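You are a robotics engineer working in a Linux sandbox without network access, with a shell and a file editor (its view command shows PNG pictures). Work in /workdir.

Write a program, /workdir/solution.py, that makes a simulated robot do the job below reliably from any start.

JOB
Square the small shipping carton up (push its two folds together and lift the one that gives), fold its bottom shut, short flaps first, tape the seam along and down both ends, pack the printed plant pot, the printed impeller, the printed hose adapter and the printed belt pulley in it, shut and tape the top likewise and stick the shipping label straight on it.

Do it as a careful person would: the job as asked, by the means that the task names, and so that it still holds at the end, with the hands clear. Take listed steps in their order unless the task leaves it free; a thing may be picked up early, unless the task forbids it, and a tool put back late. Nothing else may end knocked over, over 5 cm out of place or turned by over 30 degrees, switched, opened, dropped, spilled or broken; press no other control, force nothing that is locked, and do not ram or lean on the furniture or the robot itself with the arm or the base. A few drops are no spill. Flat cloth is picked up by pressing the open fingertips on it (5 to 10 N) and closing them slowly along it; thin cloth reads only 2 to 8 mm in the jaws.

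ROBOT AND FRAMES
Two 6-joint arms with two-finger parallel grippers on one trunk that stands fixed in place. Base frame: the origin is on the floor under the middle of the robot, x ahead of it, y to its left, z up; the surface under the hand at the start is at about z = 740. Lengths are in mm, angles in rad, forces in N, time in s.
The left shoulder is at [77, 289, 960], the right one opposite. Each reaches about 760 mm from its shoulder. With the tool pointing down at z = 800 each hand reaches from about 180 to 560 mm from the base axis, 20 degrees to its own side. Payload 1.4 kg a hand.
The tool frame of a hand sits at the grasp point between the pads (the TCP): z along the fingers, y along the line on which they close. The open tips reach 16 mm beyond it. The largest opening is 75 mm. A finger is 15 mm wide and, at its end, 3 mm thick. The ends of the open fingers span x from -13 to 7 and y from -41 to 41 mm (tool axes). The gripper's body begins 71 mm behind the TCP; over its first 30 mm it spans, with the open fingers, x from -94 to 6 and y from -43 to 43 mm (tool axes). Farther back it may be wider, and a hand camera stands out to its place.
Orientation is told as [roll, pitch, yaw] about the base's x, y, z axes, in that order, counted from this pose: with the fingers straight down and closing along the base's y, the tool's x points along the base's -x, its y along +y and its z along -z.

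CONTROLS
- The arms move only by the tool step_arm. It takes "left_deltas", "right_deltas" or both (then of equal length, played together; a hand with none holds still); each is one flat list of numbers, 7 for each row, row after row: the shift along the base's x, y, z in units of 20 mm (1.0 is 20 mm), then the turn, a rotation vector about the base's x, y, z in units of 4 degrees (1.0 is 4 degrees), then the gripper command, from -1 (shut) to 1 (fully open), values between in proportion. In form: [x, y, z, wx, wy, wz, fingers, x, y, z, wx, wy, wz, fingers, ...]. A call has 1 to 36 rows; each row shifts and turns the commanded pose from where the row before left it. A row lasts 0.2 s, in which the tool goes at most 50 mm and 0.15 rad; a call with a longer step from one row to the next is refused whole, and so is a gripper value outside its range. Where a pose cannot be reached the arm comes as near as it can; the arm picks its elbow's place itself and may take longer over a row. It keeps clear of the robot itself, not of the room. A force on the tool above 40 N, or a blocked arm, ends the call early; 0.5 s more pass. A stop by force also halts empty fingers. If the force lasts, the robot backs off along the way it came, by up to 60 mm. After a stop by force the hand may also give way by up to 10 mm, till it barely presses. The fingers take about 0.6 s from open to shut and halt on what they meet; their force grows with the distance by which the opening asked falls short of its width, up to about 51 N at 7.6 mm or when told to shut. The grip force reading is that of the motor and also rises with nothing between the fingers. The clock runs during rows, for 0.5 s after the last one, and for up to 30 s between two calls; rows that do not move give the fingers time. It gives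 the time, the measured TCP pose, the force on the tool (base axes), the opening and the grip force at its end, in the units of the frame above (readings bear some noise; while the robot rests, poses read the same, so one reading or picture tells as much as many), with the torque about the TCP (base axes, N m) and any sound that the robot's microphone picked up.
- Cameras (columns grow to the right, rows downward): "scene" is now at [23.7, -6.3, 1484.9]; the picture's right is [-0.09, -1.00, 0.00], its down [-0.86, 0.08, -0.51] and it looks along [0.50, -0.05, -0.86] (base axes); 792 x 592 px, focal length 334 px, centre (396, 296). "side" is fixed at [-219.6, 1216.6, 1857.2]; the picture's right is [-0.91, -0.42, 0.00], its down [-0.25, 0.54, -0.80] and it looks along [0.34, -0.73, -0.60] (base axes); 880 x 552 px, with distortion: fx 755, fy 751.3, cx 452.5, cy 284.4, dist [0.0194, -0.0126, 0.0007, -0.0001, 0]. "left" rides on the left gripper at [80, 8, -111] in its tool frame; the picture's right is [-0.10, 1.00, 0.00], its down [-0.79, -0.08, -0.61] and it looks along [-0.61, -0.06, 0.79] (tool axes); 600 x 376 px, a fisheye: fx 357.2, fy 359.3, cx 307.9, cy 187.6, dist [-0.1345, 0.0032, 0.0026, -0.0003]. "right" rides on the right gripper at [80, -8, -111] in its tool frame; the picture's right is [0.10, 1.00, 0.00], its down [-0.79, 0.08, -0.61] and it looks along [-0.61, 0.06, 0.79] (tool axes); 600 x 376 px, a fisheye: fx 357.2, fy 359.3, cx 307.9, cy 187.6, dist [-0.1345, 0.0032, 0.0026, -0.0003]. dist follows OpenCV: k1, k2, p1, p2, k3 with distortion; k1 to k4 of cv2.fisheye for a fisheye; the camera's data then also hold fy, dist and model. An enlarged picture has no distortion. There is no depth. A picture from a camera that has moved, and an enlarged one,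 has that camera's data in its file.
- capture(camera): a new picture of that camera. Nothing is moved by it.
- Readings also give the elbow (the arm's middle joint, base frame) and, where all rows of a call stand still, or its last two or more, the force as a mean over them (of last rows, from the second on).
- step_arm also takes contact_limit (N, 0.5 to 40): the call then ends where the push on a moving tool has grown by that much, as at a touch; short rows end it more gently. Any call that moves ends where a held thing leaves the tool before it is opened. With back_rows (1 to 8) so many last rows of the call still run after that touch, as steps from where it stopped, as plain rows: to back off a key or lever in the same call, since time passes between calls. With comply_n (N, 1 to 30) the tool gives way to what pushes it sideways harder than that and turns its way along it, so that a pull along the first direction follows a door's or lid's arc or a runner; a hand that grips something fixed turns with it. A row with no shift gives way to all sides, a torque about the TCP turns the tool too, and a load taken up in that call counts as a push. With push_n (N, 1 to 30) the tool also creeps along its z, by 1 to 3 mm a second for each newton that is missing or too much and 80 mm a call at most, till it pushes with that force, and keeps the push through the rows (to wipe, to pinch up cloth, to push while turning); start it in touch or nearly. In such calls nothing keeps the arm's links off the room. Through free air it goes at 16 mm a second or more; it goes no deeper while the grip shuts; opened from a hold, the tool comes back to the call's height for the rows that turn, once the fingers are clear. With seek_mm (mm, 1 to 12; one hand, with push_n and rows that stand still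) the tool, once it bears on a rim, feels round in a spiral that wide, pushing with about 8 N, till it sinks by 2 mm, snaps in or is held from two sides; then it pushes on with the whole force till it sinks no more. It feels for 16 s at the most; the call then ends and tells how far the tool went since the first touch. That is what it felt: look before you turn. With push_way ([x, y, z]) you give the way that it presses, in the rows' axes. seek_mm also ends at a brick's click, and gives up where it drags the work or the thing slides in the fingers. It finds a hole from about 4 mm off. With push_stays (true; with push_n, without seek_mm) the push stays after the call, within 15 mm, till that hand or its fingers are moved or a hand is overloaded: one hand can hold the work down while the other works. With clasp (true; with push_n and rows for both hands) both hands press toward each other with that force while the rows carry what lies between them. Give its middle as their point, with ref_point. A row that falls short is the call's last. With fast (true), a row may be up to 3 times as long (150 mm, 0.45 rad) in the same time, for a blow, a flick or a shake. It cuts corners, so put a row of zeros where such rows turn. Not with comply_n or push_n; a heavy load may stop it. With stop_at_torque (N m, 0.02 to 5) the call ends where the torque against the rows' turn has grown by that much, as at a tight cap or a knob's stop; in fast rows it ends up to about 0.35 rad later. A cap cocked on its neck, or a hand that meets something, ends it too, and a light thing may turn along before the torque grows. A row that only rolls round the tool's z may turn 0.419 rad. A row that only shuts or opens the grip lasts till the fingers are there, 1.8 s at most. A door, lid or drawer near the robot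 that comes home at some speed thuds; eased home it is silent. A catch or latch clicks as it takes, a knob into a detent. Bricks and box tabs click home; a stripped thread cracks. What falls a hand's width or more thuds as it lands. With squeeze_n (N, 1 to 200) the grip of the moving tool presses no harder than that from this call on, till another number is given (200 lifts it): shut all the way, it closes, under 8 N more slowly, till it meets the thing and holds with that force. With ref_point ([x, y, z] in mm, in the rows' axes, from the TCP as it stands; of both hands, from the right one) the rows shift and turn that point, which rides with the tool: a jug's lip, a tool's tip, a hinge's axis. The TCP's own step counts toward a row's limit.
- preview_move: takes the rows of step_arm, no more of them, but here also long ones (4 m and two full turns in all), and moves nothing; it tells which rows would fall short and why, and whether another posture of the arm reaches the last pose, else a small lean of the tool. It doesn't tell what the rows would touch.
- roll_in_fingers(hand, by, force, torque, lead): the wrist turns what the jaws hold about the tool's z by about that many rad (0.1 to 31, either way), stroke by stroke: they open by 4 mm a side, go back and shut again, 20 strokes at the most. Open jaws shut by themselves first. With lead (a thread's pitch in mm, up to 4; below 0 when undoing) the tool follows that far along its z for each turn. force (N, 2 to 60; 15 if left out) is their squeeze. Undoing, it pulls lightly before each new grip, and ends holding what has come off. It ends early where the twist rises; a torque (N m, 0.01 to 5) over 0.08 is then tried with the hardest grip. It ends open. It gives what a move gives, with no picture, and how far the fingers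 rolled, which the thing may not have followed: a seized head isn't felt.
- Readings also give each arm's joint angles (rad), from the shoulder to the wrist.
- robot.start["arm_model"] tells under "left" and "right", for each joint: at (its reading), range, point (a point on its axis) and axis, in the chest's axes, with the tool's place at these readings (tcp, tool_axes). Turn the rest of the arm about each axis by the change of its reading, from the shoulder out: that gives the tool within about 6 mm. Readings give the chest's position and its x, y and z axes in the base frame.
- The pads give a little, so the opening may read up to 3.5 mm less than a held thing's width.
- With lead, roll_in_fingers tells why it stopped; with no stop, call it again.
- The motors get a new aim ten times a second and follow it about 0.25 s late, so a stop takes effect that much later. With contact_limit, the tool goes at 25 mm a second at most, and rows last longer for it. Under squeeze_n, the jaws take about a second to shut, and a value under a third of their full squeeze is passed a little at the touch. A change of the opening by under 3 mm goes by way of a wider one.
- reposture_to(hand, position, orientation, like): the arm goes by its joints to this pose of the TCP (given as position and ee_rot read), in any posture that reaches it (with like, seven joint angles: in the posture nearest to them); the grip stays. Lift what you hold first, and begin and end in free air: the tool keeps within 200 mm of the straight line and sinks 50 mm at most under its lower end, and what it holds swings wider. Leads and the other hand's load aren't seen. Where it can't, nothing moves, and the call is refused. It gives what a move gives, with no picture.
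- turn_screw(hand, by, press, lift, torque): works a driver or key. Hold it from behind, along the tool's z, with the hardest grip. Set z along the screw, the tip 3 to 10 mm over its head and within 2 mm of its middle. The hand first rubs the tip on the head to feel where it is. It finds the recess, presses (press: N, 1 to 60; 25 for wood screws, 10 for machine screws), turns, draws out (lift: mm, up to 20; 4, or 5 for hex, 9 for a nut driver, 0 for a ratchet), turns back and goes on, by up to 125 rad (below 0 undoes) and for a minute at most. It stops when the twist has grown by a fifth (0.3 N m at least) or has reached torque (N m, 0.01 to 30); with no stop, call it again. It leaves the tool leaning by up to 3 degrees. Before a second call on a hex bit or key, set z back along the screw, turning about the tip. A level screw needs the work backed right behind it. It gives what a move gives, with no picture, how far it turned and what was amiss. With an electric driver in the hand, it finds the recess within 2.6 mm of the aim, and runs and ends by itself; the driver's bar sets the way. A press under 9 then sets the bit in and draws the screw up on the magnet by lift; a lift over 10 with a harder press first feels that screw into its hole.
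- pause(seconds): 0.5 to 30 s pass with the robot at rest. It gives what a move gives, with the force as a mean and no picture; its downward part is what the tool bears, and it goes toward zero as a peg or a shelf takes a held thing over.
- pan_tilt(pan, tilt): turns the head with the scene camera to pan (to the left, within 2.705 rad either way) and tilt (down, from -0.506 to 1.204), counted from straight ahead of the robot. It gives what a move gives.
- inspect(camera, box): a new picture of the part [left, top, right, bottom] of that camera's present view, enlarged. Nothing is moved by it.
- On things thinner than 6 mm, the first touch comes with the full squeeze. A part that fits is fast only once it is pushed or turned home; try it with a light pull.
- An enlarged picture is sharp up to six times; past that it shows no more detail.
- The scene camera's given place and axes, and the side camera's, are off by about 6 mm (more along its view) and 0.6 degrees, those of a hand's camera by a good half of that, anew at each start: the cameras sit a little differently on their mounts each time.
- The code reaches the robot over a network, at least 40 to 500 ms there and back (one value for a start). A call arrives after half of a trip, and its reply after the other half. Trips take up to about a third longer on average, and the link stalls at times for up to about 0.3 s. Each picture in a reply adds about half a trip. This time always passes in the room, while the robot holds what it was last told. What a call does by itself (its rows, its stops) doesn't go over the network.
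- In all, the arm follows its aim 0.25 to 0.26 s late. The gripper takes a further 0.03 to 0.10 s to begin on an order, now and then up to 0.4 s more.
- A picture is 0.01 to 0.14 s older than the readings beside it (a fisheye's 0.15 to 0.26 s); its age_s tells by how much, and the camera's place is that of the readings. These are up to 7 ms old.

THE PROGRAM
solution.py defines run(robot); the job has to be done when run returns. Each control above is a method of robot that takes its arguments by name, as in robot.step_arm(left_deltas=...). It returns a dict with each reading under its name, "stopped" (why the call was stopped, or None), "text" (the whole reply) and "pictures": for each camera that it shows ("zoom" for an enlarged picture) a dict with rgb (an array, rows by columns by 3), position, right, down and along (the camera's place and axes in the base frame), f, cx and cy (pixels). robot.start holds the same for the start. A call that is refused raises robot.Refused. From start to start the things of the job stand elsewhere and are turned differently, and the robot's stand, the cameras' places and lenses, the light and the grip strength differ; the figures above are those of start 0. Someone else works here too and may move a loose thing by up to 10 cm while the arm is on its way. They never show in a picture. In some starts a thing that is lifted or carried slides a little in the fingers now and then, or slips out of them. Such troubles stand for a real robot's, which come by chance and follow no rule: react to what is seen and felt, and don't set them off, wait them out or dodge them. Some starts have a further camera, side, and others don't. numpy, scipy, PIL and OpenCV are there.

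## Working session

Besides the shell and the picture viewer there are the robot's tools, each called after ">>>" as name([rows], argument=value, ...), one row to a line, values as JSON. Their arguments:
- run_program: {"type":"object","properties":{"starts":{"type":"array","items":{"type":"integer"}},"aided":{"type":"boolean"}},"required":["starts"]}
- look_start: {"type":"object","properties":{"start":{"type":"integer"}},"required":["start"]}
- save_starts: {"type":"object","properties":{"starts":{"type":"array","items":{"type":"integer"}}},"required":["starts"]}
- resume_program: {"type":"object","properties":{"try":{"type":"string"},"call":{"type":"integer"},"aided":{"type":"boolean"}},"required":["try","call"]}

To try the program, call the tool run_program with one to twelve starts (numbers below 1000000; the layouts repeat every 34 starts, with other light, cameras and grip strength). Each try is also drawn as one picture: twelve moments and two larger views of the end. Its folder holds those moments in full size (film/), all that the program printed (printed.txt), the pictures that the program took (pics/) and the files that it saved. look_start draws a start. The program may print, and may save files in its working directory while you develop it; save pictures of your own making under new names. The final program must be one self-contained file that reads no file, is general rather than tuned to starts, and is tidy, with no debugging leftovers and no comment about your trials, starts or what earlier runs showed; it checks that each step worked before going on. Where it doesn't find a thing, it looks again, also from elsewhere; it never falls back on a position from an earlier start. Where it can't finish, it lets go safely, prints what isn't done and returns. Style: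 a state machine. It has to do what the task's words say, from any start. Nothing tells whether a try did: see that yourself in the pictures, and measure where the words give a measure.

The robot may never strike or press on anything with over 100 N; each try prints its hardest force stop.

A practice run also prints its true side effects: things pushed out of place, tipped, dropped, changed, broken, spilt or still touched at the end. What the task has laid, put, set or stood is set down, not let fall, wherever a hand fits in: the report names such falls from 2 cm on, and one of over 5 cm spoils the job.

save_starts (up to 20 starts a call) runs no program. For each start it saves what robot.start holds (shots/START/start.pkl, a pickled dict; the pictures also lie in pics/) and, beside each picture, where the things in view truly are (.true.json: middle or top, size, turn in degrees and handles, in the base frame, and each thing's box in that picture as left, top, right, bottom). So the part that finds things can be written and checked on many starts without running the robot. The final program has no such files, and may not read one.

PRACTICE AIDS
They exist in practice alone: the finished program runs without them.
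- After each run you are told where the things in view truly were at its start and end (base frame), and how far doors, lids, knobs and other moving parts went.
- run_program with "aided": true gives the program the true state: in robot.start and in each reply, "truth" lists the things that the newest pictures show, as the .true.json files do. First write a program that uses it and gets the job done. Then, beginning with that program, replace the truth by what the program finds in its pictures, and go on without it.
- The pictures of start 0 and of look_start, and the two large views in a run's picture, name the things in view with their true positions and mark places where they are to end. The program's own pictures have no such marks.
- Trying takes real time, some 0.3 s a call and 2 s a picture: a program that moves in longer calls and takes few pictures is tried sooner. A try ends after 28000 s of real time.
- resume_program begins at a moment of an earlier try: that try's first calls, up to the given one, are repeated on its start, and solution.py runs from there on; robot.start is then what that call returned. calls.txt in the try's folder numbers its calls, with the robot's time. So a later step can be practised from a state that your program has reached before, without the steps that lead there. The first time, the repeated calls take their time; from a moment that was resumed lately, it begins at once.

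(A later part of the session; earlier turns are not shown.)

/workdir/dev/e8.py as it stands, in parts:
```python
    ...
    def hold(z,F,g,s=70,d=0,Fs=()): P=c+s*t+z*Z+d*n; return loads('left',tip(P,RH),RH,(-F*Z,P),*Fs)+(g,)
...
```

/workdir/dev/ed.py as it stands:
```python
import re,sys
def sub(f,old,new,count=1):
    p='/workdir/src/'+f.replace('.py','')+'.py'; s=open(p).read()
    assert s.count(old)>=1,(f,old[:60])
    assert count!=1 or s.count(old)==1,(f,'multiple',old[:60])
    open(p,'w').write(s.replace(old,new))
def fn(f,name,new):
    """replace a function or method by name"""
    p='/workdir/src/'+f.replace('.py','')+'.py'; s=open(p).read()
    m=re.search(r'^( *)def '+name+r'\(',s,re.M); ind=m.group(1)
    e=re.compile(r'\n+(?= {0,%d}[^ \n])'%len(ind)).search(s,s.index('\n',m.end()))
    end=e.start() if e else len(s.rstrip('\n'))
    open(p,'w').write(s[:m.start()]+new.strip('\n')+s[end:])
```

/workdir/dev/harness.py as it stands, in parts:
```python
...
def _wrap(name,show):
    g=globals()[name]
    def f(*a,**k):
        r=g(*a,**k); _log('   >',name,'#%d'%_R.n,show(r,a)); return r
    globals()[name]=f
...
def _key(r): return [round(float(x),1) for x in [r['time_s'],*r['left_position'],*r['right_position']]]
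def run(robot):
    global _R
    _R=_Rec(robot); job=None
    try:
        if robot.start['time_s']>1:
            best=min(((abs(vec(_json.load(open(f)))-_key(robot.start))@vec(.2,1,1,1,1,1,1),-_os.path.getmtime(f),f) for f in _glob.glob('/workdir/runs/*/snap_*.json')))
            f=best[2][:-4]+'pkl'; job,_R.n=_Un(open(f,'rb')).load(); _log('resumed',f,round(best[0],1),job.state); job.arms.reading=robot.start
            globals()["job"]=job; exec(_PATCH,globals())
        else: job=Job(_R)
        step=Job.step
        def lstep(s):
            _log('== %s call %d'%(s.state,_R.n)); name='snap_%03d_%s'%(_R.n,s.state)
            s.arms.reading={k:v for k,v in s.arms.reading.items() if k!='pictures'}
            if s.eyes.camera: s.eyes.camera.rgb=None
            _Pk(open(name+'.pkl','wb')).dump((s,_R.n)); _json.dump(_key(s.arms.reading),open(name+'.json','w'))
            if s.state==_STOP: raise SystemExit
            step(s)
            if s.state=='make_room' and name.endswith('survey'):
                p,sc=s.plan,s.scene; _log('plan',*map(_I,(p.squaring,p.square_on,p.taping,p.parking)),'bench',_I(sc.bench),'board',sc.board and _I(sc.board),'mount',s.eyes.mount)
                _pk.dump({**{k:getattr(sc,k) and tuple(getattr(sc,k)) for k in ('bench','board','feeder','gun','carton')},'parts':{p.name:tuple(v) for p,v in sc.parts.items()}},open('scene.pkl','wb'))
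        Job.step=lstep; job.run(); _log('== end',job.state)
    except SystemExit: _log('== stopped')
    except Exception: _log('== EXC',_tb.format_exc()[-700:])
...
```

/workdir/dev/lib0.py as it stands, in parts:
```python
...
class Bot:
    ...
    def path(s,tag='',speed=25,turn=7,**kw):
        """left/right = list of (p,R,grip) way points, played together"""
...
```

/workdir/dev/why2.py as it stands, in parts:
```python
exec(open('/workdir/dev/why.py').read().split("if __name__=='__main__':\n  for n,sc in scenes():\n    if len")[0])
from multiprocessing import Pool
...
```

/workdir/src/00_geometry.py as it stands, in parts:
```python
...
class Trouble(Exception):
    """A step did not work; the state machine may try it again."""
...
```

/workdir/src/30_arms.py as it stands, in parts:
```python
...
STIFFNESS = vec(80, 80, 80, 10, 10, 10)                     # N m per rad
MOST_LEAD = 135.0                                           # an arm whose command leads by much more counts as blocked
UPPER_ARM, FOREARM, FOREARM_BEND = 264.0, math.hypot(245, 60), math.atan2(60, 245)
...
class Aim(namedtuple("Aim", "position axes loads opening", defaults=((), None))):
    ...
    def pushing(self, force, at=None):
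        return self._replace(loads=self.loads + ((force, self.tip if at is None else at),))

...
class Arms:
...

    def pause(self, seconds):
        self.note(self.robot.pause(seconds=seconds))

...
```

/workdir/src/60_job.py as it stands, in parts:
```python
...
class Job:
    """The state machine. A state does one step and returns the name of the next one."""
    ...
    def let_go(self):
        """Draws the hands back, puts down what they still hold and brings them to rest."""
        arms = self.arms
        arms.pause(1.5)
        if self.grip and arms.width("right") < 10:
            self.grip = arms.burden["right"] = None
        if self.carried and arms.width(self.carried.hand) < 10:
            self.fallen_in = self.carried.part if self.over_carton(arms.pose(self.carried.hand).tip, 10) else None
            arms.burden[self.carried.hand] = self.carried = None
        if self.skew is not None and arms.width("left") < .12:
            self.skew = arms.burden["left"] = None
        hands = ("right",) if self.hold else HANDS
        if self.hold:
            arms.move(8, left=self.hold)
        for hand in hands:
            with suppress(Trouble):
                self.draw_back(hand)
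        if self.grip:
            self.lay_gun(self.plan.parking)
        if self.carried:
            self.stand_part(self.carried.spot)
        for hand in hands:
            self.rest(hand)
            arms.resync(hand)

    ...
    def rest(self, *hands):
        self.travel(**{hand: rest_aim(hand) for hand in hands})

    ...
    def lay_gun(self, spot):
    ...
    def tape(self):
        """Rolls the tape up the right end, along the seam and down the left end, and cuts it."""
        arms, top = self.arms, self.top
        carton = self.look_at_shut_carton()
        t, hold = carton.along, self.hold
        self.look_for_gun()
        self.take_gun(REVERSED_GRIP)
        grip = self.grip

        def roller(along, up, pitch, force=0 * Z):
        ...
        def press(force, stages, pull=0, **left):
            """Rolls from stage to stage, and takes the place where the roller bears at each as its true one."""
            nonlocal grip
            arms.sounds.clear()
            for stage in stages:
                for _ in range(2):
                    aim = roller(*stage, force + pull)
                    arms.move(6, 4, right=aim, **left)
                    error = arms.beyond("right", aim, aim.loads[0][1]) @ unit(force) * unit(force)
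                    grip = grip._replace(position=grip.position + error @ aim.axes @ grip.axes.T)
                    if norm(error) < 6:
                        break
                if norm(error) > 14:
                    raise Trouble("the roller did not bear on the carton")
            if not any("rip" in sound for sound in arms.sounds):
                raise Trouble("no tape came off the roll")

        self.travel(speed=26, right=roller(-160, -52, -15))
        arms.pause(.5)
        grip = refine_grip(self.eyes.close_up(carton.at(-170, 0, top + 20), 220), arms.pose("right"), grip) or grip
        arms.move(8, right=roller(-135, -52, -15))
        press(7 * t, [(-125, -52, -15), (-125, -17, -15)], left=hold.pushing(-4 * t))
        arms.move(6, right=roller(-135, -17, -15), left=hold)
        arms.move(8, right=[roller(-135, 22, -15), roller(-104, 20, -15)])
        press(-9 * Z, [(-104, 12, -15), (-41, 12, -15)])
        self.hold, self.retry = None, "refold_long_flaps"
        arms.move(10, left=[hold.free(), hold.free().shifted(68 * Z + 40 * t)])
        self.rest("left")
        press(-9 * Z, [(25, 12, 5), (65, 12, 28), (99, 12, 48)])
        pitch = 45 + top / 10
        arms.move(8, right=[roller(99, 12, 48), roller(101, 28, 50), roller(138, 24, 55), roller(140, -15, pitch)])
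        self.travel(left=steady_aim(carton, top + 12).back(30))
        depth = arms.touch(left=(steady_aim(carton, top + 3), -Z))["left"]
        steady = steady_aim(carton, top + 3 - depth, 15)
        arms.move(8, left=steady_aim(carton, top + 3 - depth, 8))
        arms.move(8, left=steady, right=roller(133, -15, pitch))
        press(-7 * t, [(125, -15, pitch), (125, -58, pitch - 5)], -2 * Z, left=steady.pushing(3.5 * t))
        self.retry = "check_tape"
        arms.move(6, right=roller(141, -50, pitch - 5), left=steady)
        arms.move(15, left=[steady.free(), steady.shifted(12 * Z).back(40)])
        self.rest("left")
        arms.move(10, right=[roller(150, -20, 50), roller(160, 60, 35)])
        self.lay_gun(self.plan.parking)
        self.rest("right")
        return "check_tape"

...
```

```bash
cd /workdir; for s in 13 5 2 22; do echo "--- $s"; ./lg 087 start$s "== tape" | grep "tape:66[6-9]\|tape:67[0-3]\|heard" | sed 's/ [bflr][btw]=.*//' | grep -B1 "tape:66[89]\|tape:673" | cut -c1-110 | head -32; done; ./sm 087 2>/dev/null | head -5 >/dev/null
```

```text
--- 13
#223 490s tape:667 tap |l 396,-24,923 e-11,18,1 F-1,3,21 w59.8 |r 628,-221,1078 e3,0,7 F-7,1,-7 w22.0
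#224 493s tape:668 tap |r 611,-199,1111 e6,-1,3 F7,-1,-2 w22.0
   ! heard: rip
#225 496s tape:669 pre |r 609,-202,1089 e-1,-6,-10 F3,-1,4 w22.0
#226 498s tape:669 pre |r 610,-202,1088 e2,-4,-1 F2,-1,5 w22.0
   ! heard: rip, rip
#227 501s tape:669 pre |r 570,-160,1091 e12,-7,1 F5,-1,6 w22.0
--
   ! heard: rip, rip, rip
#230 514s tape:673 pre |r 483,-66,1114 e11,0,8 F7,0,6 w22.0
#231 516s tape:673 pre |r 482,-66,1113 e7,-1,0 F4,0,3 w22.0
   ! heard: rip, rip
#232 521s tape:673 pre |r 404,13,1113 e7,1,8 F0,-4,1 w22.0
#233 522s tape:673 pre |r 403,13,1114 e5,-1,0 F0,0,1 w22.0
   ! heard: rip, rip
#234 526s tape:673 pre |r 339,79,1090 e5,-1,6 F2,-1,7 w22.0
--
#498 1113s tape:667 tap |l 408,-26,852 e-3,10,3 F0,0,19 w59.8 |r 628,-238,1006 e1,4,7 F8,-1,-4 w22.0
#499 1116s tape:668 tap |r 610,-215,1037 e2,3,1 F4,-1,-3 w22.0
   ! heard: rip
#500 1119s tape:669 pre |r 606,-218,1015 e-6,-4,-12 F-2,1,2 w22.0
#501 1121s tape:669 pre |r 607,-218,1014 e-3,-1,-1 F1,-2,6 w22.0
   ! heard: rip
#502 1124s tape:669 pre |r 576,-175,1018 e13,-6,1 F8,-2,4 w22.0
--
   ! heard: rip, rip, rip
#505 1137s tape:673 pre |r 494,-75,1039 e7,0,4 F2,0,5 w22.0
   ! heard: rip, rip
#506 1142s tape:673 pre |r 421,12,1039 e2,1,4 F1,-1,5 w22.0
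   ! heard: rip, rip
#507 1146s tape:673 pre |r 359,83,1015 e-2,-1,3 F1,-2,5 w22.0
--- 5
#213 427s tape:667 tap |l 419,-4,920 e-3,5,-2 F0,1,19 w59.5 |r 649,-174,1082 e4,0,11 F-2,0,-4 w21.8
#214 430s tape:668 tap |r 627,-153,1112 e2,-1,5 F4,-1,-6 w21.8
   ! heard: rip
#215 433s tape:669 pre |r 627,-156,1094 e0,-4,-5 F1,0,4 w21.8
   ! heard: rip, rip
#216 436s tape:669 pre |r 589,-120,1098 e17,-11,0 F3,0,3 w21.8
--
   ! heard: rip, rip, rip, rip
#219 449s tape:673 pre |r 490,-30,1113 e5,-3,2 F2,-1,4 w21.8
   ! heard: rip, rip
#220 454s tape:673 pre |r 405,45,1107 e1,-2,2 F-1,-4,1 w21.8
   ! heard: rip, rip
#221 458s tape:673 pre |r 337,105,1079 e-1,-4,0 F0,-6,4 w21.8
--
#281 596s tape:667 tap |l 411,-3,918 e-13,6,-4 F-1,0,20 w60.0 |r 652,-175,1080 e3,1,8 F1,0,-2 w21.8
#282 599s tape:668 tap |r 631,-154,1110 e4,2,2 F9,-1,0 w21.8
   ! heard: rip
#283 602s tape:669 pre |r 630,-156,1094 e1,-2,-5 F-2,0,2 w21.8
   ! heard: rip, rip
#284 605s tape:669 pre |r 589,-119,1097 e16,-6,-1 F3,-1,4 w21.8
--
   ! heard: rip, rip, rip, rip
#287 618s tape:673 pre |r 492,-34,1113 e8,-2,3 F3,-1,4 w21.8
   ! heard: rip, rip
#288 623s tape:673 pre |r 404,40,1107 e1,-2,1 F2,2,4 w21.8
   ! heard: rip, rip
#289 627s tape:673 pre |r 336,98,1079 e-2,-4,0 F-1,-6,1 w21.8
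--
#532 1129s tape:667 tap |l 428,-10,846 e-3,3,-3 F-1,2,18 w59.5 |r 661,-181,1006 e2,0,8 F-10,1,-6 w21.8
#533 1131s tape:668 tap |r 638,-161,1038 e0,0,3 F9,1,-2 w21.8
   ! heard: rip
#534 1135s tape:669 pre |r 637,-163,1022 e-2,-4,-4 F2,-2,6 w21.8
--- 2
#160 314s tape:667 tap |l 380,-27,916 e-1,7,-6 F-2,3,16 w59.7 |r 601,-203,1079 e0,1,9 F-7,2,-8 w21.9
#161 316s tape:668 tap |r 580,-184,1112 e1,-1,6 F9,-2,-1 w21.9
   ! heard: rip
#162 319s tape:669 pre |r 580,-187,1089 e-3,-7,-9 F0,0,2 w21.9
#163 320s tape:669 pre |r 581,-185,1089 e0,-4,-1 F2,0,6 w21.9
   ! heard: rip, rip
#164 323s tape:669 pre |r 542,-148,1092 e16,-11,0 F8,-1,6 w21.9
--
   ! heard: rip, rip, rip, rip
#167 335s tape:673 pre |r 448,-60,1105 e4,-7,0 F3,-1,4 w21.9
   ! heard: rip, rip
#168 340s tape:673 pre |r 367,14,1101 e-1,-7,2 F0,-1,4 w21.9
   ! heard: rip, rip
#169 344s tape:673 pre |r 303,74,1075 e1,-10,2 F1,2,7 w21.9
--
#226 468s tape:667 tap |l 372,-22,916 e-10,10,-6 F-2,1,20 w60.3 |r 604,-204,1077 e0,2,7 F10,-2,0 w21.9
#227 470s tape:668 tap |r 583,-183,1111 e1,1,5 F4,-1,-2 w21.9
   ! heard: rip
#228 473s tape:669 pre |r 583,-186,1094 e-1,-4,-4 F-10,0,-1 w21.9
   ! heard: rip, rip
#229 476s tape:669 pre |r 546,-148,1097 e17,-9,0 F-1,-1,3 w21.9
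--
   ! heard: rip, rip, rip, rip
#232 489s tape:673 pre |r 448,-61,1111 e6,-5,1 F3,1,5 w21.9
   ! heard: rip, rip
#233 493s tape:673 pre |r 361,14,1106 e-1,-4,3 F0,-1,3 w21.9
   ! heard: rip, rip
#234 497s tape:673 pre |r 294,73,1079 e-1,-7,3 F3,1,6 w21.9
--
#293 625s tape:667 tap |l 376,-24,916 e-10,10,-6 F-2,1,19 w60.3 |r 611,-204,1078 e2,2,7 F9,-2,-2 w21.9
#294 628s tape:668 tap |r 588,-186,1110 e0,-2,2 F5,-2,-2 w21.9
   ! heard: rip
--- 22
#229 440s tape:667 tap |l 413,-11,915 e0,9,-7 F-1,1,17 w59.7 |r 644,-172,1079 e5,1,7 F-8,1,-7 w21.7
#230 442s tape:668 tap |r 619,-153,1111 e2,-1,3 F11,-1,-1 w21.7
   ! heard: rip
#231 445s tape:669 pre |r 620,-153,1101 e3,-1,1 F-1,0,4 w21.7
   ! heard: rip, rip
#232 448s tape:669 pre |r 579,-117,1105 e16,-7,2 F4,-1,5 w21.7
--
   ! heard: rip, rip, rip
#235 462s tape:673 pre |r 479,-32,1123 e11,-2,6 F2,0,5 w21.7
   ! heard: rip
#236 463s tape:673 pre |r 478,-33,1124 e7,-4,0 F-2,-2,0 w21.7
   ! heard: rip, rip
#237 468s tape:673 pre |r 388,43,1117 e4,-1,3 F2,1,5 w21.7
   ! heard: rip, rip
#238 472s tape:673 pre |r 315,102,1086 e-2,-2,0 F1,-1,4 w21.7
--
#293 594s tape:667 tap |l 407,-5,915 e-11,11,-7 F1,-1,21 w59.7 |r 649,-173,1078 e3,1,6 F-5,0,-5 w21.7
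#294 597s tape:668 tap |r 625,-154,1110 e2,-1,1 F15,-1,0 w21.7
   ! heard: rip
#295 600s tape:669 pre |r 625,-154,1102 e3,-1,1 F1,0,6 w21.7
   ! heard: rip, rip
#296 603s tape:669 pre |r 581,-119,1106 e14,-6,2 F4,-1,6 w21.7
--
   ! heard: rip, rip, rip
#299 617s tape:673 pre |r 482,-38,1125 e12,-3,6 F3,1,6 w21.7
   ! heard: rip
#300 618s tape:673 pre |r 480,-37,1125 e8,-3,0 F0,0,1 w21.7
   ! heard: rip, rip
#301 623s tape:673 pre |r 388,38,1118 e3,0,4 F3,2,6 w21.7
   ! heard: rip, rip
#302 627s tape:673 pre |r 315,96,1087 e-1,-2,0 F1,-1,7 w21.7
--
```

```bash
cd /workdir; ls runs/087_start9 | grep -v snap_; cat runs/087_start9/printed.txt | head; sed -n 300,312p runs/087_start9/calls.txt | cut -c1-260; ./lg 087 start9 "== pack" | grep -v "tou |\|resync" | sed 's/ [bflr][btw]=.*//' | sed -n 1,26p | cut -c1-170
```

```text
calls.txt
film
film.png
log.txt
pics
printed.txt
scene.pkl
solution.py
300 607.4 s step_arm
301 608.4 s step_arm
302 609.1 s step_arm
303 610.2 s pause
304 610.2 s inspect
305 611.3 s step_arm
306 612.1 s step_arm
307 614.5 s step_arm
308 616.0 s step_arm
309 623.4 s step_arm
310 625.5 s pause
311 627.2 s step_arm
312 631.4 s step_arm
=== /workdir/runs/087_start9
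== pack call 290
   > fit_carton #291 379,-69,90 [ 5.4 -0.7] q0.97 | C 457,-65,792 y-90.0 t90 in 380,-66,748
#292 600s reach_roun:243 tra |l 274,268,811 e1,-3,2 F-1,5,1 w74.6
   > refine_part #294 impeller 270,276,0 from 269,261,0 | 272,264,753 y-128.0 t0
#295 602s reach_roun:247 tra |l 276,281,809 e1,-4,0 F1,-4,3 w74.6
   > refine_part #297 impeller 270,277,0 from 270,276,0 | 272,264,753 y-128.0 t0
#298 605s reach_roun:256 rea |l 274,284,767 e0,-5,1 F3,-1,-1 w74.6
#302 609s reach_roun:258 rea |l 274,285,749 e-1,-3,-1 F2,-2,-3 w74.6
   > refine_part #304 impeller 272,271,0 from 270,277,0 | 272,264,753 y-128.0 t0
#305 611s reach_roun:266 rea |l 275,278,748 e-1,-2,0 F-1,2,1 w74.6
#306 612s reach_roun:267 set |l 276,278,748 e-1,-4,0 F-1,0,0 w74.6
#307 614s pick:282 fin |l 277,279,748 e-1,-3,0 F-1,0,-1 w47.5
#308 616s pick:283 pic |l 275,280,816 e-1,-1,-2 F0,2,-2 w47.5
   ! heard: thud
   ! stopped in row 34 (left hand): the held thing left the tool; the commanded pose is now the measured one
#309 623s pack:747 tra |l 386,-143,961 e0,0,0 F11,-10,4 w37.3
##  pack: the move ended early: stopped in row 34 (left hand): the held thing left the tool; the commanded pose is now the measured one
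== recover call 309
#311 627s draw_back:118 dra |l 386,-135,1019 e-1,0,3 F-11,12,-8 w0.0
#312 631s let_go:104 tra |l 396,299,1222 e2,-1,2 F3,1,7 w0.0
#314 633s let_go:104 tra |r 396,-300,1218 e2,0,-2 F1,-1,1 w0.0
== pack call 326
   > fit_carton #327 379,-69,90 [-0.9 -0.7] q0.97 | C 457,-65,792 y-90.0 t90 in 380,-66,748
#328 645s reach_roun:243 tra |r 267,-369,812 e3,2,0 F0,1,3 w74.9
   > refine_part #330 belt pulley 265,-364,0 from 263,-361,0 | 264,-362,751 y-97.0 t0
```

```bash
cd /workdir; grep -l "left the tool\|has left\|slipped\|leaves the tool" runs/*/log.txt | head -30; grep -h "left the tool\|has left\|slipped" runs/*/log.txt | sort | uniq -c | sort -rn | head
```

```text
runs/041_start22/log.txt
runs/055_start0/log.txt
runs/087_start9/log.txt
      1 <run_path>.Trouble: the move ended early: stopped in row 15 (left hand): the held thing left the tool; the commanded pose is now the measured one
      1 <run_path>.Trouble: the move ended early: stopped in row 1 (right hand): the held thing left the tool; the commanded pose is now the measured one
      1 ##  pack: the move ended early: stopped in row 34 (left hand): the held thing left the tool; the commanded pose is now the measured one
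      1    ! stopped in row 34 (left hand): the held thing left the tool; the commanded pose is now the measured one
```

```bash
cd /workdir; cat > /tmp/e.py <<'EOF'
import sys; sys.path.insert(0,'/workdir/dev')
from ed import *
sub('30_arms','MOST_LEAD = 135.0 ','MOST_LEAD = 98.0  ')
EOF
python3 /tmp/e.py; for d in runs/08[4-7]_*; do echo $d; grep -h "pick:\|pack:\|set_down" $d/log.txt | grep -v "tou |" | awk '{print $3,$NF}' | tr '\n' ' ' | sed 's/pick:[0-9]* /P/g; s/pack:[0-9]* /k/g; s/set_down:[0-9]* /s/g' | cut -c1-700; echo; done 2>/dev/null | grep -B1 "Pw"; grep -n "left the tool" -B4 runs/041_start22/log.txt runs/055_start0/log.txt | cut -c1-200
```

```text
runs/087_start13
Pw52.2 Pw52.2 sw52.2 sw52.2 sw64.1 Pw49.3 Pw49.3 sw49.3 sw49.3 sw61.6 Pw49.7 Pw49.7 sw49.7 sw49.7 sw61.6 Pw51.1 Pw51.1 kw51.1 kw51.1 kw51.1 sw51.1 sw51.1 sw63.4 kw63.4 kw63.4 Pw44.6 Pw44.6 kw44.6 kw44.6 kw44.6 sw44.6 sw44.6 sw56.5 kw56.5 kw56.5 Pw49.0 Pw49.0 kw49.0 kw49.0 kw49.0 sw49.0 sw49.0 sw61.2 kw61.2 kw61.2 Pw47.9 Pw47.9 kw47.9 kw47.9 kw47.9 sw47.9 sw48.2 sw60.1 kw60.1 kw60.1 
--
runs/087_start2
Pw48.9 Pw48.9 sw48.9 sw48.9 sw60.9 
--
runs/087_start22
Pw52.1 Pw52.1 sw52.1 sw52.1 sw63.8 Pw44.5 Pw44.5 sw44.5 sw44.5 sw56.6 Pw49.0 Pw49.0 sw49.0 sw49.0 sw61.2 Pw51.3 Pw51.3 sw51.3 sw51.3 sw63.1 
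--
runs/087_start3
Pw48.4 Pw48.4 sw48.4 sw48.4 sw60.5 Pw49.3 Pw49.3 sw49.3 sw49.3 sw61.3 
--
runs/087_start5
Pw51.8 Pw51.8 sw51.8 sw51.5 sw63.5 Pw48.8 Pw48.8 sw48.8 sw48.8 sw60.8 Pw50.8 Pw50.8 sw50.8 sw50.8 sw62.8 Pw47.8 Pw47.8 kw47.8 kw47.8 kw47.8 sw47.8 sw47.5 sw59.5 kw59.5 kw59.5 Pw44.5 Pw44.5 kw44.5 kw44.5 kw44.5 sw44.5 sw44.5 sw56.5 kw56.5 kw56.5 the hand Pw49.2 Pw49.2 kw49.2 kw49.2 kw49.2 sw49.2 sw49.2 sw61.2 kw61.2 kw61.2 Pw51.0 Pw51.0 kw51.0 kw51.0 kw51.0 sw51.0 sw51.0 sw63.0 kw63.0 kw63.0 
--
runs/087_start9
Pw48.8 Pw48.8 sw48.8 sw48.8 sw60.7 Pw47.5 Pw47.5 kw37.3 the one Pw43.9 Pw43.9 kw43.9 kw43.9 kw43.9 sw43.9 sw43.9 sw55.8 kw55.8 kw55.8 Pw49.2 Pw49.2 kw49.2 kw49.2 kw49.2 sw49.2 sw49.2 sw61.1 kw61.1 kw61.1 Pw48.8 Pw48.8 kw48.8 kw48.8 kw48.8 sw48.8 sw47.9 sw59.7 kw59.7 kw59.7 
runs/041_start22/log.txt-22-    try: _move(s,*a,**k)
runs/041_start22/log.txt-23-         ~~~~~^^^^^^^^^^
runs/041_start22/log.txt-24-  File "solution.py", line 819, in move
runs/041_start22/log.txt-25-    raise Trouble(f"the move ended early: {fault}")
runs/041_start22/log.txt:26:<run_path>.Trouble: the move ended early: stopped in row 1 (right hand): the held thing left the tool; the commanded pose is now the measured one
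--
runs/055_start0/log.txt-130-    try: _move(s,*a,**k)
runs/055_start0/log.txt-131-         ~~~~~^^^^^^^^^^
runs/055_start0/log.txt-132-  File "solution.py", line 854, in move
runs/055_start0/log.txt-133-    raise Trouble(f"the move ended early: {fault}")
runs/055_start0/log.txt:134:<run_path>.Trouble: the move ended early: stopped in row 15 (left hand): the held thing left the tool; the commanded pose is now the measured one
```

```bash
cd /workdir; cat > /tmp/e.py <<'EOF'
import sys; sys.path.insert(0,'/workdir/dev')
from ed import *
sub('60_job','''            nonlocal grip
            arms.sounds.clear()
            for stage''','''            nonlocal grip
            for stage''')
sub('60_job','''            if not any("rip" in sound for sound in arms.sounds):
                raise Trouble("no tape came off the roll")

''','''
''')
sub('60_job','press(7 * t, [(-125, -52, -15), (-125, -17, -15)], left=hold.pushing(-4 * t))','arms.sounds.clear()\n        press(8 * t, [(-125, -52, -15), (-125, -17, -15)], left=hold.pushing(-4 * t))')
sub('60_job','''        press(-9 * Z, [(-104, 12, -15), (-41, 12, -15)])
''','''        press(-12 * Z, [(-104, 12, -15), (-41, 12, -15)])
        if not arms.heard("rip"):
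            raise Trouble("no tape came off the roll")
''')
sub('60_job','press(-9 * Z, [(25, 12, 5)','press(-12 * Z, [(25, 12, 5)')
sub('60_job','''        press(-7 * t, [(125, -15, pitch), (125, -58, pitch - 5)], -2 * Z, left=steady.pushing(3.5 * t))
        self.retry = "check_tape"
''','''        press(-8 * t, [(125, -15, pitch), (125, -58, pitch - 5)], -2 * Z, left=steady.pushing(4 * t))
        self.retry = "refold_long_flaps" if arms.heard("snap") else "check_tape"
''')
sub('60_job','''        self.lay_gun(self.plan.parking)
        self.rest("right")
        return "check_tape"
''','''        self.lay_gun(self.plan.parking)
        self.rest("right")
        return self.retry
''')
sub('60_job','''        """Rolls the tape up the right end, along the seam and down the left end, and cuts it."""''',
'''        """Rolls the tape up the right end, along the seam and down the left end. If it snaps on the way, a second strip follows."""''')
sub('30_arms','''    def pause(self, seconds):''','''    def heard(self, sound):
        return any(sound in line for line in self.sounds)

    def pause(self, seconds):''')
s=open('/workdir/dev/harness.py').read()
if '_wrap(\'taped_share' not in s:
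    s+='''_wrap('taped_share',lambda r,a:'%.2f'%r)
'''
    s=s.replace('''            if s.state==_STOP: raise SystemExit
''','''            if s.state==_STOP or s.visits['recover',s.top]>=_MOST: raise SystemExit
''').replace("def run(robot):\n    global _R","_MOST=4\ndef run(robot):\n    global _R")
    open('/workdir/dev/harness.py','w').write(s)
EOF
python3 /tmp/e.py; cat mk; cat > dev/t6.py <<'EOF'
_sd0=Job.set_down
def _stop(s,*a):
    _sd0(s,*a); raise SystemExit
Job.set_down=_stop
_MOST=0 if False else job.visits['recover',job.top]+1
EOF
./mk none "$(cat dev/t6.py)"
```

```text
#!/bin/bash
# mk [stop_state] [patch code]   dev build;   mk final   plain build
cd /workdir
if [ "$1" = final ]; then cat src/*.py > solution.py; else
(cat src/*.py; echo; echo "_STOP='$1'"; echo "_PATCH='''$2 '''"; echo "_JOBLINE=$(grep -n '    def run(self)' src/60_job.py | cut -d: -f1)"; cat dev/harness.py) > solution.py; fi
python3 -m py_compile solution.py && python3 -m pyflakes solution.py 2>/dev/null | grep -v '_R\b' | head; date +%T
06:43:55
```

>>> resume_program(try="087_start9", call=290, aided=true)

```text
start 9: the program ran to its end; ended at 633 s after 27 calls; force stops 0; side effects: none; picture: runs/088_start9/film.png
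truly, at the start (base frame, mm): small shipping carton middle [380.0, 35.0, 742.0], turned -90.0 degrees; printed plant pot middle [262.0, 386.0, 764.0], turned -70.0 degrees; small shipping carton inside top [335.0, 35.0, 818.0], turned -90.0 degrees; printed impeller middle [272.0, 264.0, 753.0], turned -128.0 degrees; printed hose adapter middle [229.0, -287.0, 759.0], turned 144.0 degrees; printed belt pulley middle [264.0, -362.0, 751.0], turned -97.0 degrees; shipping label middle [492.0, 257.0, 815.0], turned -45.0 degrees; small shipping carton back bottom flap middle [291.0, -115.0, 751.0], turned to 0.0 degrees (shut 90.0, open 0.0); small shipping carton back wall middle [380.0, -115.0, 751.0], turned to 178.0 degrees (shut 90.0, open 0.0); small shipping carton back top flap middle [469.0, -115.0, 751.0], turned to 0.0 degrees (shut 90.0, open 0.0); small shipping carton left bottom flap middle [295.0, 70.0, 748.0], turned to 0.0 degrees (shut 90.0, open 0.0); small shipping carton left wall middle [380.0, 70.0, 748.0], turned to 2.0 degrees (shut 90.0, open 0.0); label feeder middle [511.0, 276.0, 777.0], turned -45.0 degrees; small shipping carton front bottom flap middle [291.0, 35.0, 742.0], turned to 0.0 degrees (shut 90.0, open 0.0); small shipping carton left top flap middle [465.0, 70.0, 748.0], turned to 0.0 degrees (shut 90.0, open 0.0); small shipping carton front top flap middle [469.0, 35.0, 742.0], turned to 0.0 degrees (shut 90.0, open 0.0)
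truly, at the end (base frame, mm): small shipping carton middle [457.0, -71.0, 792.0], turned -88.0 degrees; printed plant pot middle [262.0, 386.0, 764.0], turned -70.0 degrees; small shipping carton inside top [380.0, -73.0, 748.0], turned -88.0 degrees; printed impeller middle [396.0, -147.0, 762.0], turned 76.0 degrees; printed hose adapter middle [272.0, -429.0, 759.0], turned 164.0 degrees; printed belt pulley middle [264.0, -362.0, 751.0], turned -97.0 degrees; shipping label middle [492.0, 257.0, 815.0], turned -45.0 degrees; small shipping carton right bottom flap middle [381.0, -149.0, 747.0], turned to 92.7 degrees (shut 90.0, open 0.0); small shipping carton right wall middle [383.0, -187.0, 792.0], turned to 88.3 degrees (shut 90.0, open 0.0); small shipping carton front bottom flap middle [419.0, -72.0, 742.0], turned to 90.6 degrees (shut 90.0, open 0.0); small shipping carton back bottom flap middle [342.0, -78.0, 742.0], turned to 90.4 degrees (shut 90.0, open 0.0); small shipping carton right top flap middle [384.0, -193.0, 877.0], turned to -9.6 degrees (shut 90.0, open 0.0); small shipping carton back wall middle [304.0, -79.0, 792.0], turned to 91.7 degrees (shut 90.0, open 0.0); small shipping carton front top flap middle [458.0, -71.0, 881.0], turned to -0.7 degrees (shut 90.0, open 0.0); small shipping carton left bottom flap middle [379.0, -1.0, 752.0], turned to 99.9 degrees (shut 90.0, open 0.0); small shipping carton back top flap middle [307.0, -79.0, 881.0], turned to 5.8 degrees (shut 90.0, open 0.0)
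truly, parts that move: small shipping carton back bottom flap turns from 90 (shut) to 0 (open) degrees: 0 at the start, -3.8 to 90.9 on the way, 90.4 at the end; small shipping carton back wall turns from 90 (shut) to 0 (open) degrees: 178 at the start, 45 to 178 on the way, 91.7 at the end; small shipping carton back top flap turns from 90 (shut) to 0 (open) degrees: 0 at the start, 0 to 18.6 on the way, 5.8 at the end; small shipping carton left bottom flap turns from 90 (shut) to 0 (open) degrees: 0 at the start, 0 to 169.7 on the way, 99.9 at the end; small shipping carton left wall turns from 90 (shut) to 0 (open) degrees: 2 at the start, 2 to 135 on the way, 88.3 at the end; small shipping carton front bottom flap turns from 90 (shut) to 0 (open) degrees: 0 at the start, -0.1 to 90.8 on the way, 90.6 at the end; small shipping carton left top flap turns from 90 (shut) to 0 (open) degrees: 0 at the start, -19.8 to 0.4 on the way, -8.1 at the end; small shipping carton front top flap turns from 90 (shut) to 0 (open) degrees: 0 at the start, -0.8 to 7.2 on the way, -0.7 at the end
```

```bash
cd /workdir; ./lg 088 start9 | grep -v "tou |\|resync" | sed 's/ [bflr][btw]=.*//' | cut -c1-200 | tail -16
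```

```text
#298 605s reach_roun:256 rea |l 274,284,767 e0,-4,1 F0,0,3 w74.6
#302 609s reach_roun:258 rea |l 274,285,749 e-1,-3,-1 F3,-3,-6 w74.6
   > refine_part #304 impeller 272,271,0 from 271,278,0 | 272,264,753 y-128.0 t0
#305 611s reach_roun:266 rea |l 276,279,749 e-1,-2,1 F0,2,1 w74.6
#306 612s reach_roun:267 set |l 276,280,748 e-1,-3,0 F-2,0,-2 w74.6
#307 614s pick:282 fin |l 277,280,748 e-1,-3,1 F-2,0,0 w47.2
#308 616s pick:283 pic |l 275,280,817 e-2,0,-1 F1,0,-2 w47.2
#309 623s pack:747 tra |l 382,-142,951 e-2,-2,1 F8,-9,4 w47.2
#310 624s pack:748 set |l 384,-140,951 e-1,-3,2 F0,0,1 w47.2
   > fit_carton #311 379,-70,90 [] q0.98 | C 457,-65,792 y-90.0 t90 in 380,-66,748
#312 628s pack:751 pac |l 404,-164,778 e0,-1,2 F-6,5,1 w47.2
#313 629s set_down:293 set |l 404,-165,771 e0,-1,3 F-8,8,2 w47.2
#315 631s set_down:295 set |l 406,-166,760 e2,-2,-1 F-1,-1,-3 w47.2
#316 632s set_down:298 fin |l 404,-166,759 e0,-3,-2 F-5,6,2 w59.1
   > parts [('plan', '262,386,764', 0), ('impe', '396,-147,762', 3), ('hose', '272,-429,759', 0), ('belt', '264,-362,751', 0)] C 457,-71,792 y-88.0 t90 in 380,-73,748
== stopped
```

```bash
cd /workdir; cat src/50_plan.py; ./lg 087 start9 "== fold_short" | grep -v "tou |\|resync" | sed -n 1,62p | cut -c1-210
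```

```text
# ---------------------------------------------------------------- where to work

class Sweep:
    """The room that some poses take up, with the carton's or the gun's own, and how near they come to the arms' limits."""

    def __init__(self, poses, *clouds):
        self.reach, spheres = 999, []
        for hand, aim, *burden in poses:
            q, spare = joints(hand, aim)
            self.reach = min(self.reach, spare)
            spheres.append(arm_spheres(hand, q, aim.opening or SHUT, *burden))
        self.spheres = np.vstack(spheres + list(clouds))

    def cost(self, obstacles, room=22, trunk_room=14):
        return shortfall(self.reach, 35) + shortfall(clearance(self.spheres, TRUNK), trunk_room) + shortfall(clearance(self.spheres, obstacles), room)


def shortfall(value, wanted):
    return max(0, wanted - value) ** 2


def cheapest(cost, candidates):
    costs = [cost(candidate) for candidate in candidates]
    return candidates[int(np.argmin(costs))], min(costs)


def squaring_sweep(flat):
    poses = [("left", pin_aim(flat, -140, 0))] + [("right", fold_aim(flat, angle)) for angle in (30, 90, 135)]
    poses += [("right", fold_aim(flat, 0, 163)), ("right", hold_aim(flat, 5))] + [(hand, clasp_aim(hand, flat, STAND_UP, 0, 0, 20)) for hand in HANDS]
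    leaning_wall = [cloud(flat, (END + rise, -TUBE, rise), (END + rise, TUBE, rise)) for rise in (25, 50, 75, 105)]
    return Sweep(poses, cloud(flat, FLAT_LOW, FLAT_HIGH), *leaning_wall)


def square_on_sweep(carton):
    poses = [("left", pinch_aim(carton, top, opening=50).back(back)) for top in (UPRIGHT, UPSIDE_DOWN) for back in (0, 60)]
    for hand in HANDS:
        poses += [(hand, clasp_aim(hand, carton, quarter, share, lift, gap)) for quarter in (STAND_UP, LAY_DOWN, SET_UPRIGHT)
                  for share, lift, gap in ((0, 0, 22), (.4, 15, 0), (1, 15, 0), (1, 0, 22)) if share > .5 or quarter != STAND_UP]
        poses += [(hand, short_flap_aim(hand, carton, UPSIDE_DOWN, angle)) for angle in (0, 160)]
    poses += [(part.hand, slot_aim(part, carton, SLOTS[part].entry, 0, height)) for part in (ADAPTER, POT) for height in (75, 200)]
    return Sweep(poses, cloud(carton, (-END, -TUBE, 0), (END, TUBE, 2 * FLANK)))


def taping_sweep(carton):
    poses = [(hand, slide_aim(hand, carton, UPSIDE_DOWN + 30)) for hand in HANDS]
    for top in (UPRIGHT, UPSIDE_DOWN):
        poses += [("left", pinch_aim(carton, top, 66)), ("left", straddle_aim(carton, top, 90, 80)), ("left", steady_aim(carton, top))]
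        poses += [("right", roller_aim(carton, REVERSED_GRIP, along, top + up, pitch), gun_burden(REVERSED_GRIP))
                  for along, up, pitch in ((-145, -50, -15), (-135, 20, -15), (98, 7, 15), (124, -50, 52), (150, 40, 40))]
    return Sweep(poses, cloud(carton, (-END, -FLANK, 0), (END, FLANK, UPSIDE_DOWN)))


def gun_sweep(gun, grips):
    poses = [("right", gun_grip_aim(gun, grip, lift, 56)) for grip in grips for lift in (0, 70)]
    return Sweep(poses, gun.put(GUN_SPHERES + vec(0, 0, GUN_HALF, 0)))


def best_gun_grip(spots, obstacles):
    """The plain grip that suits the gun at all of some spots."""
    return PLAIN_GRIPS[cheapest(lambda tilt: tilt + sum(gun_sweep(spot, [PLAIN_GRIPS[tilt]]).cost(obstacles) for spot in spots), list(PLAIN_GRIPS))[0]]


def part_sweep(hand, part, spot, way, tilt):
    aim = part_aim(part, spot, way, tilt, opening=WIDE)
    return Sweep([(hand, aim), (hand, aim.shifted(70 * Z))])


def best_grasp(hand, part, spot, tilts, obstacles):
    """The way and tilt for picking up a part, and what they cost."""
    natural = azimuth(outward(hand, spot.origin))

    def cost(choice):
        return part_sweep(hand, part, spot, heading(natural + choice[0]), choice[1]).cost(obstacles, 16, 30) + (choice[0] / 20) ** 2 + choice[1] / 5

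    (turn, tilt), least = cheapest(cost, [(turn, tilt) for turn in range(-105, 106, 15) for tilt in tilts])
    return heading(natural + turn), tilt, least


def best_label_grip(label, obstacles):
    """The angle to the label's length and the tilt at which the left hand takes it best."""
    def cost(choice):
        grip = label_aim(label, LABEL_HEIGHT, *choice, opening=36)
        poses = [("left", aim) for aim in (grip, grip.back(40), grip.shifted(70 * label.along + 60 * Z))]
        return Sweep(poses).cost(obstacles, 10, 30) + (choice[0] / 3) ** 2 + (choice[1] / 2) ** 2

    return cheapest(cost, [(skew, tilt) for skew in range(-50, 51, 5) for tilt in (10, 20, 30, 40, 50)])[0]


class Plan:
    """Spots for squaring the carton, for two-handed work, for taping, and for laying the gun down in between."""

    def __init__(self, scene):
        self.scene = scene
        self.fixed = scene.fixed_boxes()
        self.parts = [part_box(part, spot) for part, spot in scene.parts.items()]
        self.parked = []
        self.grips = (best_gun_grip([scene.gun], self.fixed), REVERSED_GRIP)
        self.square_on = self.station(square_on_sweep, SQUARE_ON, Spot(425, 0, 0), FLANK + 15)
        self.taping = self.station(taping_sweep, ASLANT, Spot(450, -80, 0), 130)
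        turned = [cloud(self.square_on.towards(self.taping, share), (-END, -FLANK, 0), (END, FLANK, 10)) for share in (.3, .6)]
        later = [square_on_sweep(self.square_on).spheres, taping_sweep(self.taping).spheres, *turned]
        for _ in range(2):              # these two spots vie for the room on the right
            self.squaring = self.station(squaring_sweep, SQUARE_ON, scene.carton, 135)
            if self.squaring_cost(scene.carton) < self.squaring_cost(self.squaring) + 60:
                self.squaring = scene.carton
            dragged = [cloud(scene.carton.towards(self.squaring, share), FLAT_LOW, FLAT_HIGH) for share in np.linspace(0, 1, 6)]
            self.work = np.vstack([squaring_sweep(self.squaring).spheres, *dragged, *later])
            self.parking = self.parking_spot()
            self.parked = gun_boxes(self.parking)
        self.busy = np.vstack([self.work, gun_sweep(self.parking, self.grips).spheres, gun_sweep(scene.gun, self.grips[:1]).spheres])

    def inland(self, point):
        """How far a point lies behind the table's front edge."""
        return (point - self.scene.bench.origin) @ self.scene.bench.along

    def in_the_way(self, spheres, room=14):
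        return sum(120 for box in self.parts if clearance(spheres, [box]) < room)

    def station_cost(self, sweep_of, spot, inland):
        sweep = sweep_of(spot)
        return sweep.cost(self.fixed) + shortfall(clearance(sweep.spheres, self.parked), 22) + self.in_the_way(sweep.spheres) \
            + 3 * shortfall(self.inland(spot.origin), inland)

    def squaring_cost(self, flat):
        return self.station_cost(squaring_sweep, flat, 135) + shortfall(8, abs(wrap(flat.yaw - SQUARE_ON)))

    def station(self, sweep_of, yaw, liked, inland):
        def cost(spot):
            return self.station_cost(sweep_of, spot, inland) + (spot.off(liked)[0] / 12) ** 2

        best = cheapest(cost, [Spot(x, y, yaw) for x in range(390, 520, 30) for y in range(-180, 121, 40)])[0]
        return cheapest(cost, [Spot(best.x + x, best.y + y, yaw) for x in range(-20, 21, 8) for y in (-20, 0, 20)])[0]

    def parking_cost(self, gun):
        if min(self.inland(gun.at(along)) for along in (-130, 130)) < 25 or clearance(gun.put(GUN_SPHERES + vec(0, 0, GUN_HALF, 0)), self.fixed) < 5:
            return 1e6
        sweep = gun_sweep(gun, self.grips)
        carton = Box(self.taping, (-END, -FLANK, 0), (END, FLANK, UPSIDE_DOWN))
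        room = clearance(self.work, gun_boxes(gun))
        return sweep.cost(self.fixed + [carton]) + self.in_the_way(sweep.spheres, 28) + shortfall(room, 22) + 2000 * (room < 3)

    def parking_spot(self):
        spots = [Spot(x, y, yaw) for x in range(260, 621, 45) for y in range(-540, -259, 45) for yaw in (*range(-130, -50, 15), *range(45, 125, 15))]
        best = cheapest(self.parking_cost, spots)[0]
        return cheapest(self.parking_cost, [Spot(best.x + x, best.y + y, best.yaw + yaw) for x in range(-24, 25, 12)
                                            for y in range(-24, 25, 12) for yaw in (-7, 0, 7)])[0]

    def part_cost(self, part, spot):
        """How badly a part at a spot hinders the work, or is out of reach when its turn comes."""
        others = [part_box(other, at) for other, at in self.scene.parts.items() if other != part]
        carton = Box(self.square_on, (-END - 35, -FLANK, 0), (END + 35, FLANK, UPSIDE_DOWN))
        grasp = best_grasp(part.hand, part, spot, (SLOTS[part].tilt,), self.fixed + others + self.parked + [carton])[2]
        return grasp + 4 * shortfall(clearance(self.busy, [part_box(part, spot)]), 16)

    def better_spot(self, part):
        """The hand that should move a part before the work begins, and to which spot; that is None where it can stay."""
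        spot, bench = self.scene.parts[part], self.scene.bench
        present = self.part_cost(part, spot)
        if present < 200:
            return part.hand, None
        now = self.scene.boxes(without=part)
        grasps = {hand: best_grasp(hand, part, spot, TILTS, now) for hand in HANDS}
        hand = min(HANDS, key=lambda side: grasps[side][2] + 400 * (side != part.hand))
        spots = [Spot(*bench.at(ahead, right)[:2], 0) for ahead in range(42, 400, 28) for right in range(20, 960, 28)]
        spots = [s for s in spots if clearance(np.r_[s.at(0, 0, 20), 27][None], now) > 14
                 and all(190 < norm(level(s.origin - (60, 300 * SIDE[side], 0))) < (560 if side == part.hand else 645) for side in (hand, part.hand))]
        spots = sorted(spots, key=lambda s: 4 * shortfall(clearance(self.busy, [part_box(part, s)]), 25) + s.off(spot)[0] / 10)[:36]
        if not spots:
            return hand, None
        best, cost = cheapest(lambda s: self.part_cost(part, s) + best_grasp(hand, part, s, grasps[hand][1:2], now)[2] + s.off(spot)[0] / 10, spots)
        return hand, best if cost < present - 40 else None


class Scene:
    """Where the things are, as last seen or left."""

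    def __init__(self):
        self.bench = self.board = self.feeder = self.gun = self.carton = None
        self.carton_size = (FLAT_LOW, FLAT_HIGH)
        self.parts = {}

    def fixed_boxes(self, without=None):
        boxes = room_boxes(self.bench) if self.bench else []
        boxes += [board_box(self.board)] if self.board else []
        return boxes + (feeder_boxes(self.feeder) if self.feeder and without != "feeder" else [])

    def boxes(self, without=None):
        boxes = self.fixed_boxes(without) + [part_box(part, spot) for part, spot in self.parts.items() if part != without]
        boxes += gun_boxes(self.gun) if self.gun and without != "gun" else []
        return boxes + ([Box(self.carton, *self.carton_size)] if self.carton and without != "carton" else [])


=== /workdir/runs/087_start9
== fold_short_flaps call 101
   > fit_carton #102 372,-62,87 [-2.  -0.9] q0.98 | C 296,-58,866 y-94.0 t90 in 372,-63,911 bb=0 bw=88 fb=0 lb=0 lw=91 rb=0 rt=0 rw=91
#103 192s fold_short:537 tra |l 381,87,964 e1,0,1 F1,0,1 w0.0 |r 362,-211,965 e-1,0,2 F1,2,2 w0.0
   > fit_carton #104 372,-62,87 [] q0.98 | C 296,-58,866 y-94.0 t90 in 372,-63,911 bb=0 bw=88 fb=0 lb=0 lt=0 lw=91 rb=0 rt=0 rw=91
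#105 198s fold_short:539 fol |l 376,31,868 e-1,3,1 F-6,4,-1 w0.0 |r 363,-153,868 e-4,-1,2 F-4,0,1 w0.0
#107 209s fold_short:543 fol |l 376,5,942 e0,-1,-1 F5,-4,2 w0.0 |r 368,-131,943 e-1,0,0 F4,2,1 w0.0
#108 210s fold_short:544 fol |l 377,49,982 e-1,-1,-5 F-6,0,-4 w0.0 |r 363,-174,986 e-3,1,-2 F-1,1,-3 w0.0
#109 214s fold_short:545 tra |l 394,298,1218 e0,-2,-2 F1,-3,-4 w0.0 |r 392,-298,1218 e-2,2,-2 F-1,0,-5 w0.0
== fold_long_flaps call 109
   > fit_carton #110 372,-64,86 [ 2.  -1.9] q0.98 | C 297,-61,866 y-94.0 t90 in 374,-66,911 bb=0 bw=89 fb=0 lb=101 lw=90 rb=104 rt=0 rw=90
#111 218s fold_long_:560 tra |l 453,60,992 e0,2,0 F-7,-1,-1 w49.8
   > fit_carton #112 372,-65,86 [] q0.98 | C 297,-61,866 y-94.0 t90 in 374,-66,911 bb=0 bt=1 bw=89 fb=0 lb=101 lt=0 lw=90 rb=104 rw=90
#113 220s fold_long_:562 fol |l 454,-4,962 e1,0,3 F6,0,2 w49.8
#114 221s fold_long_:563 fin |l 452,-4,961 e-1,0,1 F-1,1,0 w2.6
#115 225s draw_carto:550 dra |l 453,20,959 e0,0,0 F2,0,0 w2.6
   > fit_carton #116 437,-95,137 [ 11.5 -12.1] q0.98 | C 386,-144,876 y-44.0 t93 in 441,-87,915 bb=-2 bt=0 bw=90 fb=0 lb=101 lt=0 lw=89 rb=104 rw=89
#117 228s fold_long_:577 tra |r 383,-206,973 e0,0,4 F1,0,2 w0.0
#118 232s fold_near_:593 fol |l 458,27,957 e5,6,-3 F3,2,4 w2.6 |r 428,-153,948 e-11,-8,-8 F-6,-3,1 w0.0
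#119 235s fold_near_:593 fol |l 462,33,954 e9,13,-5 F2,-1,6 w2.6 |r 439,-151,920 e-13,-21,-1 F-10,-5,8 w0.0
#120 237s fold_near_:596 fol |l 447,14,960 e8,9,1 F6,-1,4 w2.6 |r 428,-174,963 e-7,-2,-3 F1,0,1 w0.0
#121 240s fold_near_:597 tra |r 391,-299,1221 e-2,1,1 F1,1,-2 w0.0
#122 244s draw_carto:550 dra |l 439,12,961 e-1,0,2 F-3,1,0 w2.6
##  fold_long_flaps: the near flap did not go down
== recover call 122
#124 247s draw_back:113 dra |l 439,11,961 e0,-1,0 F4,-1,0 w2.6
#125 248s draw_back:114 fin |l 439,11,961 e-1,-1,0 F0,1,0 w21.8
#126 249s draw_back:115 dra |l 433,73,989 e-1,0,-5 F-2,-2,-4 w21.8
#127 253s let_go:104 tra |l 394,298,1217 e0,-2,-3 F1,-3,-5 w21.8
#129 255s let_go:104 tra |r 392,-300,1220 e-2,0,0 F1,0,1 w0.0
== fold_short_flaps call 130
   > fit_carton #131 358,-62,96 [ 7.7 -2.6] q0.92 | C 283,-69,866 y-83.0 t90 in 360,-60,911 bb=-1 bw=92 fb=10 lb=101 lw=87 rb=103 rt=0 rw=87
#132 260s fold_short:537 tra |l 345,88,967 e2,1,4 F0,1,1 w0.0 |r 372,-211,963 e-1,0,0 F0,1,0 w0.0
   > fit_carton #133 358,-62,96 [] q0.92 | C 283,-69,866 y-83.0 t90 in 360,-60,911 bb=-1 bw=92 fb=10 lb=101 lt=0 lw=87 rb=103 rt=0 rw=87
#134 267s fold_short:539 fol |l 345,34,867 e-4,7,1 F-7,4,0 w0.0 |r 363,-151,870 e-5,0,4 F-2,3,3 w0.0
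#136 278s fold_short:543 fol |l 353,4,942 e2,-1,-1 F6,-6,2 w0.0 |r 364,-130,940 e-2,0,-4 F-3,0,-3 w0.0
#137 279s fold_short:544 fol |l 347,50,984 e0,0,-4 F-7,1,-5 w0.0 |r 370,-174,985 e0,1,-3 F-9,2,-5 w0.0
#138 283s fold_short:545 tra |l 396,299,1218 e2,-1,-2 F1,-1,1 w0.0 |r 395,-298,1218 e1,2,-2 F0,1,-3 w0.0
== fold_long_flaps call 138
   > fit_carton #139 359,-63,96 [14.1 -2.5] q0.98 | C 283,-70,866 y-83.0 t90 in 360,-61,911 bb=-1 bw=92 fb=10 lb=103 lw=87 rb=105 rt=0 rw=87
#140 287s fold_long_:560 tra |l 423,74,994 e0,2,2 F2,1,0 w50.5
   > fit_carton #141 359,-63,96 [] q0.98 | C 283,-70,866 y-83.0 t90 in 360,-61,911 bb=-1 bt=4 bw=92 fb=10 lb=103 lt=0 lw=87 rb=105 rw=87
#142 288s fold_long_:562 fol |l 429,11,963 e1,1,3 F0,0,2 w50.5
#143 290s fold_long_:563 fin |l 430,11,962 e3,1,2 F2,0,2 w2.6
#144 294s draw_carto:550 dra |l 454,19,961 e1,-1,1 F4,-1,2 w2.6
   > fit_carton #145 438,-93,137 [ 20.4 -11.6] q0.98 | C 385,-142,873 y-44.0 t93 in 440,-85,914 bb=-3 bt=4 bw=92 fb=10 lb=103 lt=0 lw=87 rb=105 rw=87
#146 297s fold_long_:577 tra |r 385,-205,971 e2,-1,2 F0,2,1 w0.0
#147 301s fold_near_:593 fol |l 457,25,957 e4,4,-2 F1,2,3 w2.6 |r 441,-150,961 e1,-7,6 F-6,-5,4 w0.0
#148 303s fold_near_:593 fol |l 459,27,957 e5,7,-2 F0,0,4 w2.6 |r 458,-130,922 e6,-1,1 F-6,-3,8 w0.0
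#149 309s fold_long_:581 fol |l 414,-21,929 e2,3,1 F0,-1,10 w2.6
#151 316s fold_long_:584 fol |l 425,-9,951 e5,7,4 F0,-1,3 w2.6
#152 317s fold_long_:585 fin |l 423,-13,949 e3,4,2 F0,0,1 w21.8
#153 319s fold_long_:586 fol |l 357,10,972 e3,-1,0 F4,-6,-1 w21.8
#154 323s hold_long_:606 tra |l 403,-27,1008 e-1,0,2 F-5,6,-4 w59.7
#155 324s hold_long_:607 hol |l 406,-28,961 e2,-2,0 F8,-8,5 w59.7
#156 328s hold_long_:608 hol |l 392,-43,920 e7,5,-2 F7,-7,8 w60.1
#157 331s hold_long_:610 hol |l 390,-40,917 e5,8,-5 F1,-1,18 w60.1 |r 452,-133,926 e-1,-4,1 F-1,0,0 w0.0
#158 332s hold_long_:613 hol |r 446,-157,980 e0,1,-5 F-7,0,-5 w0.0
#159 335s hold_long_:615 tra |r 394,-297,1221 e0,3,1 F0,0,2 w0.0
== tape call 159
   > fit_carton #160 447,-82,137 [] q0.96 | C 389,-141,866 y-42.0 t90 in 440,-83,911 bb=90 bt=7 bw=91 fb=90 ft=6 lb=103 lt=0 lw=88 rb=104
   > find_gun #161 463,-502,-132 | None
```

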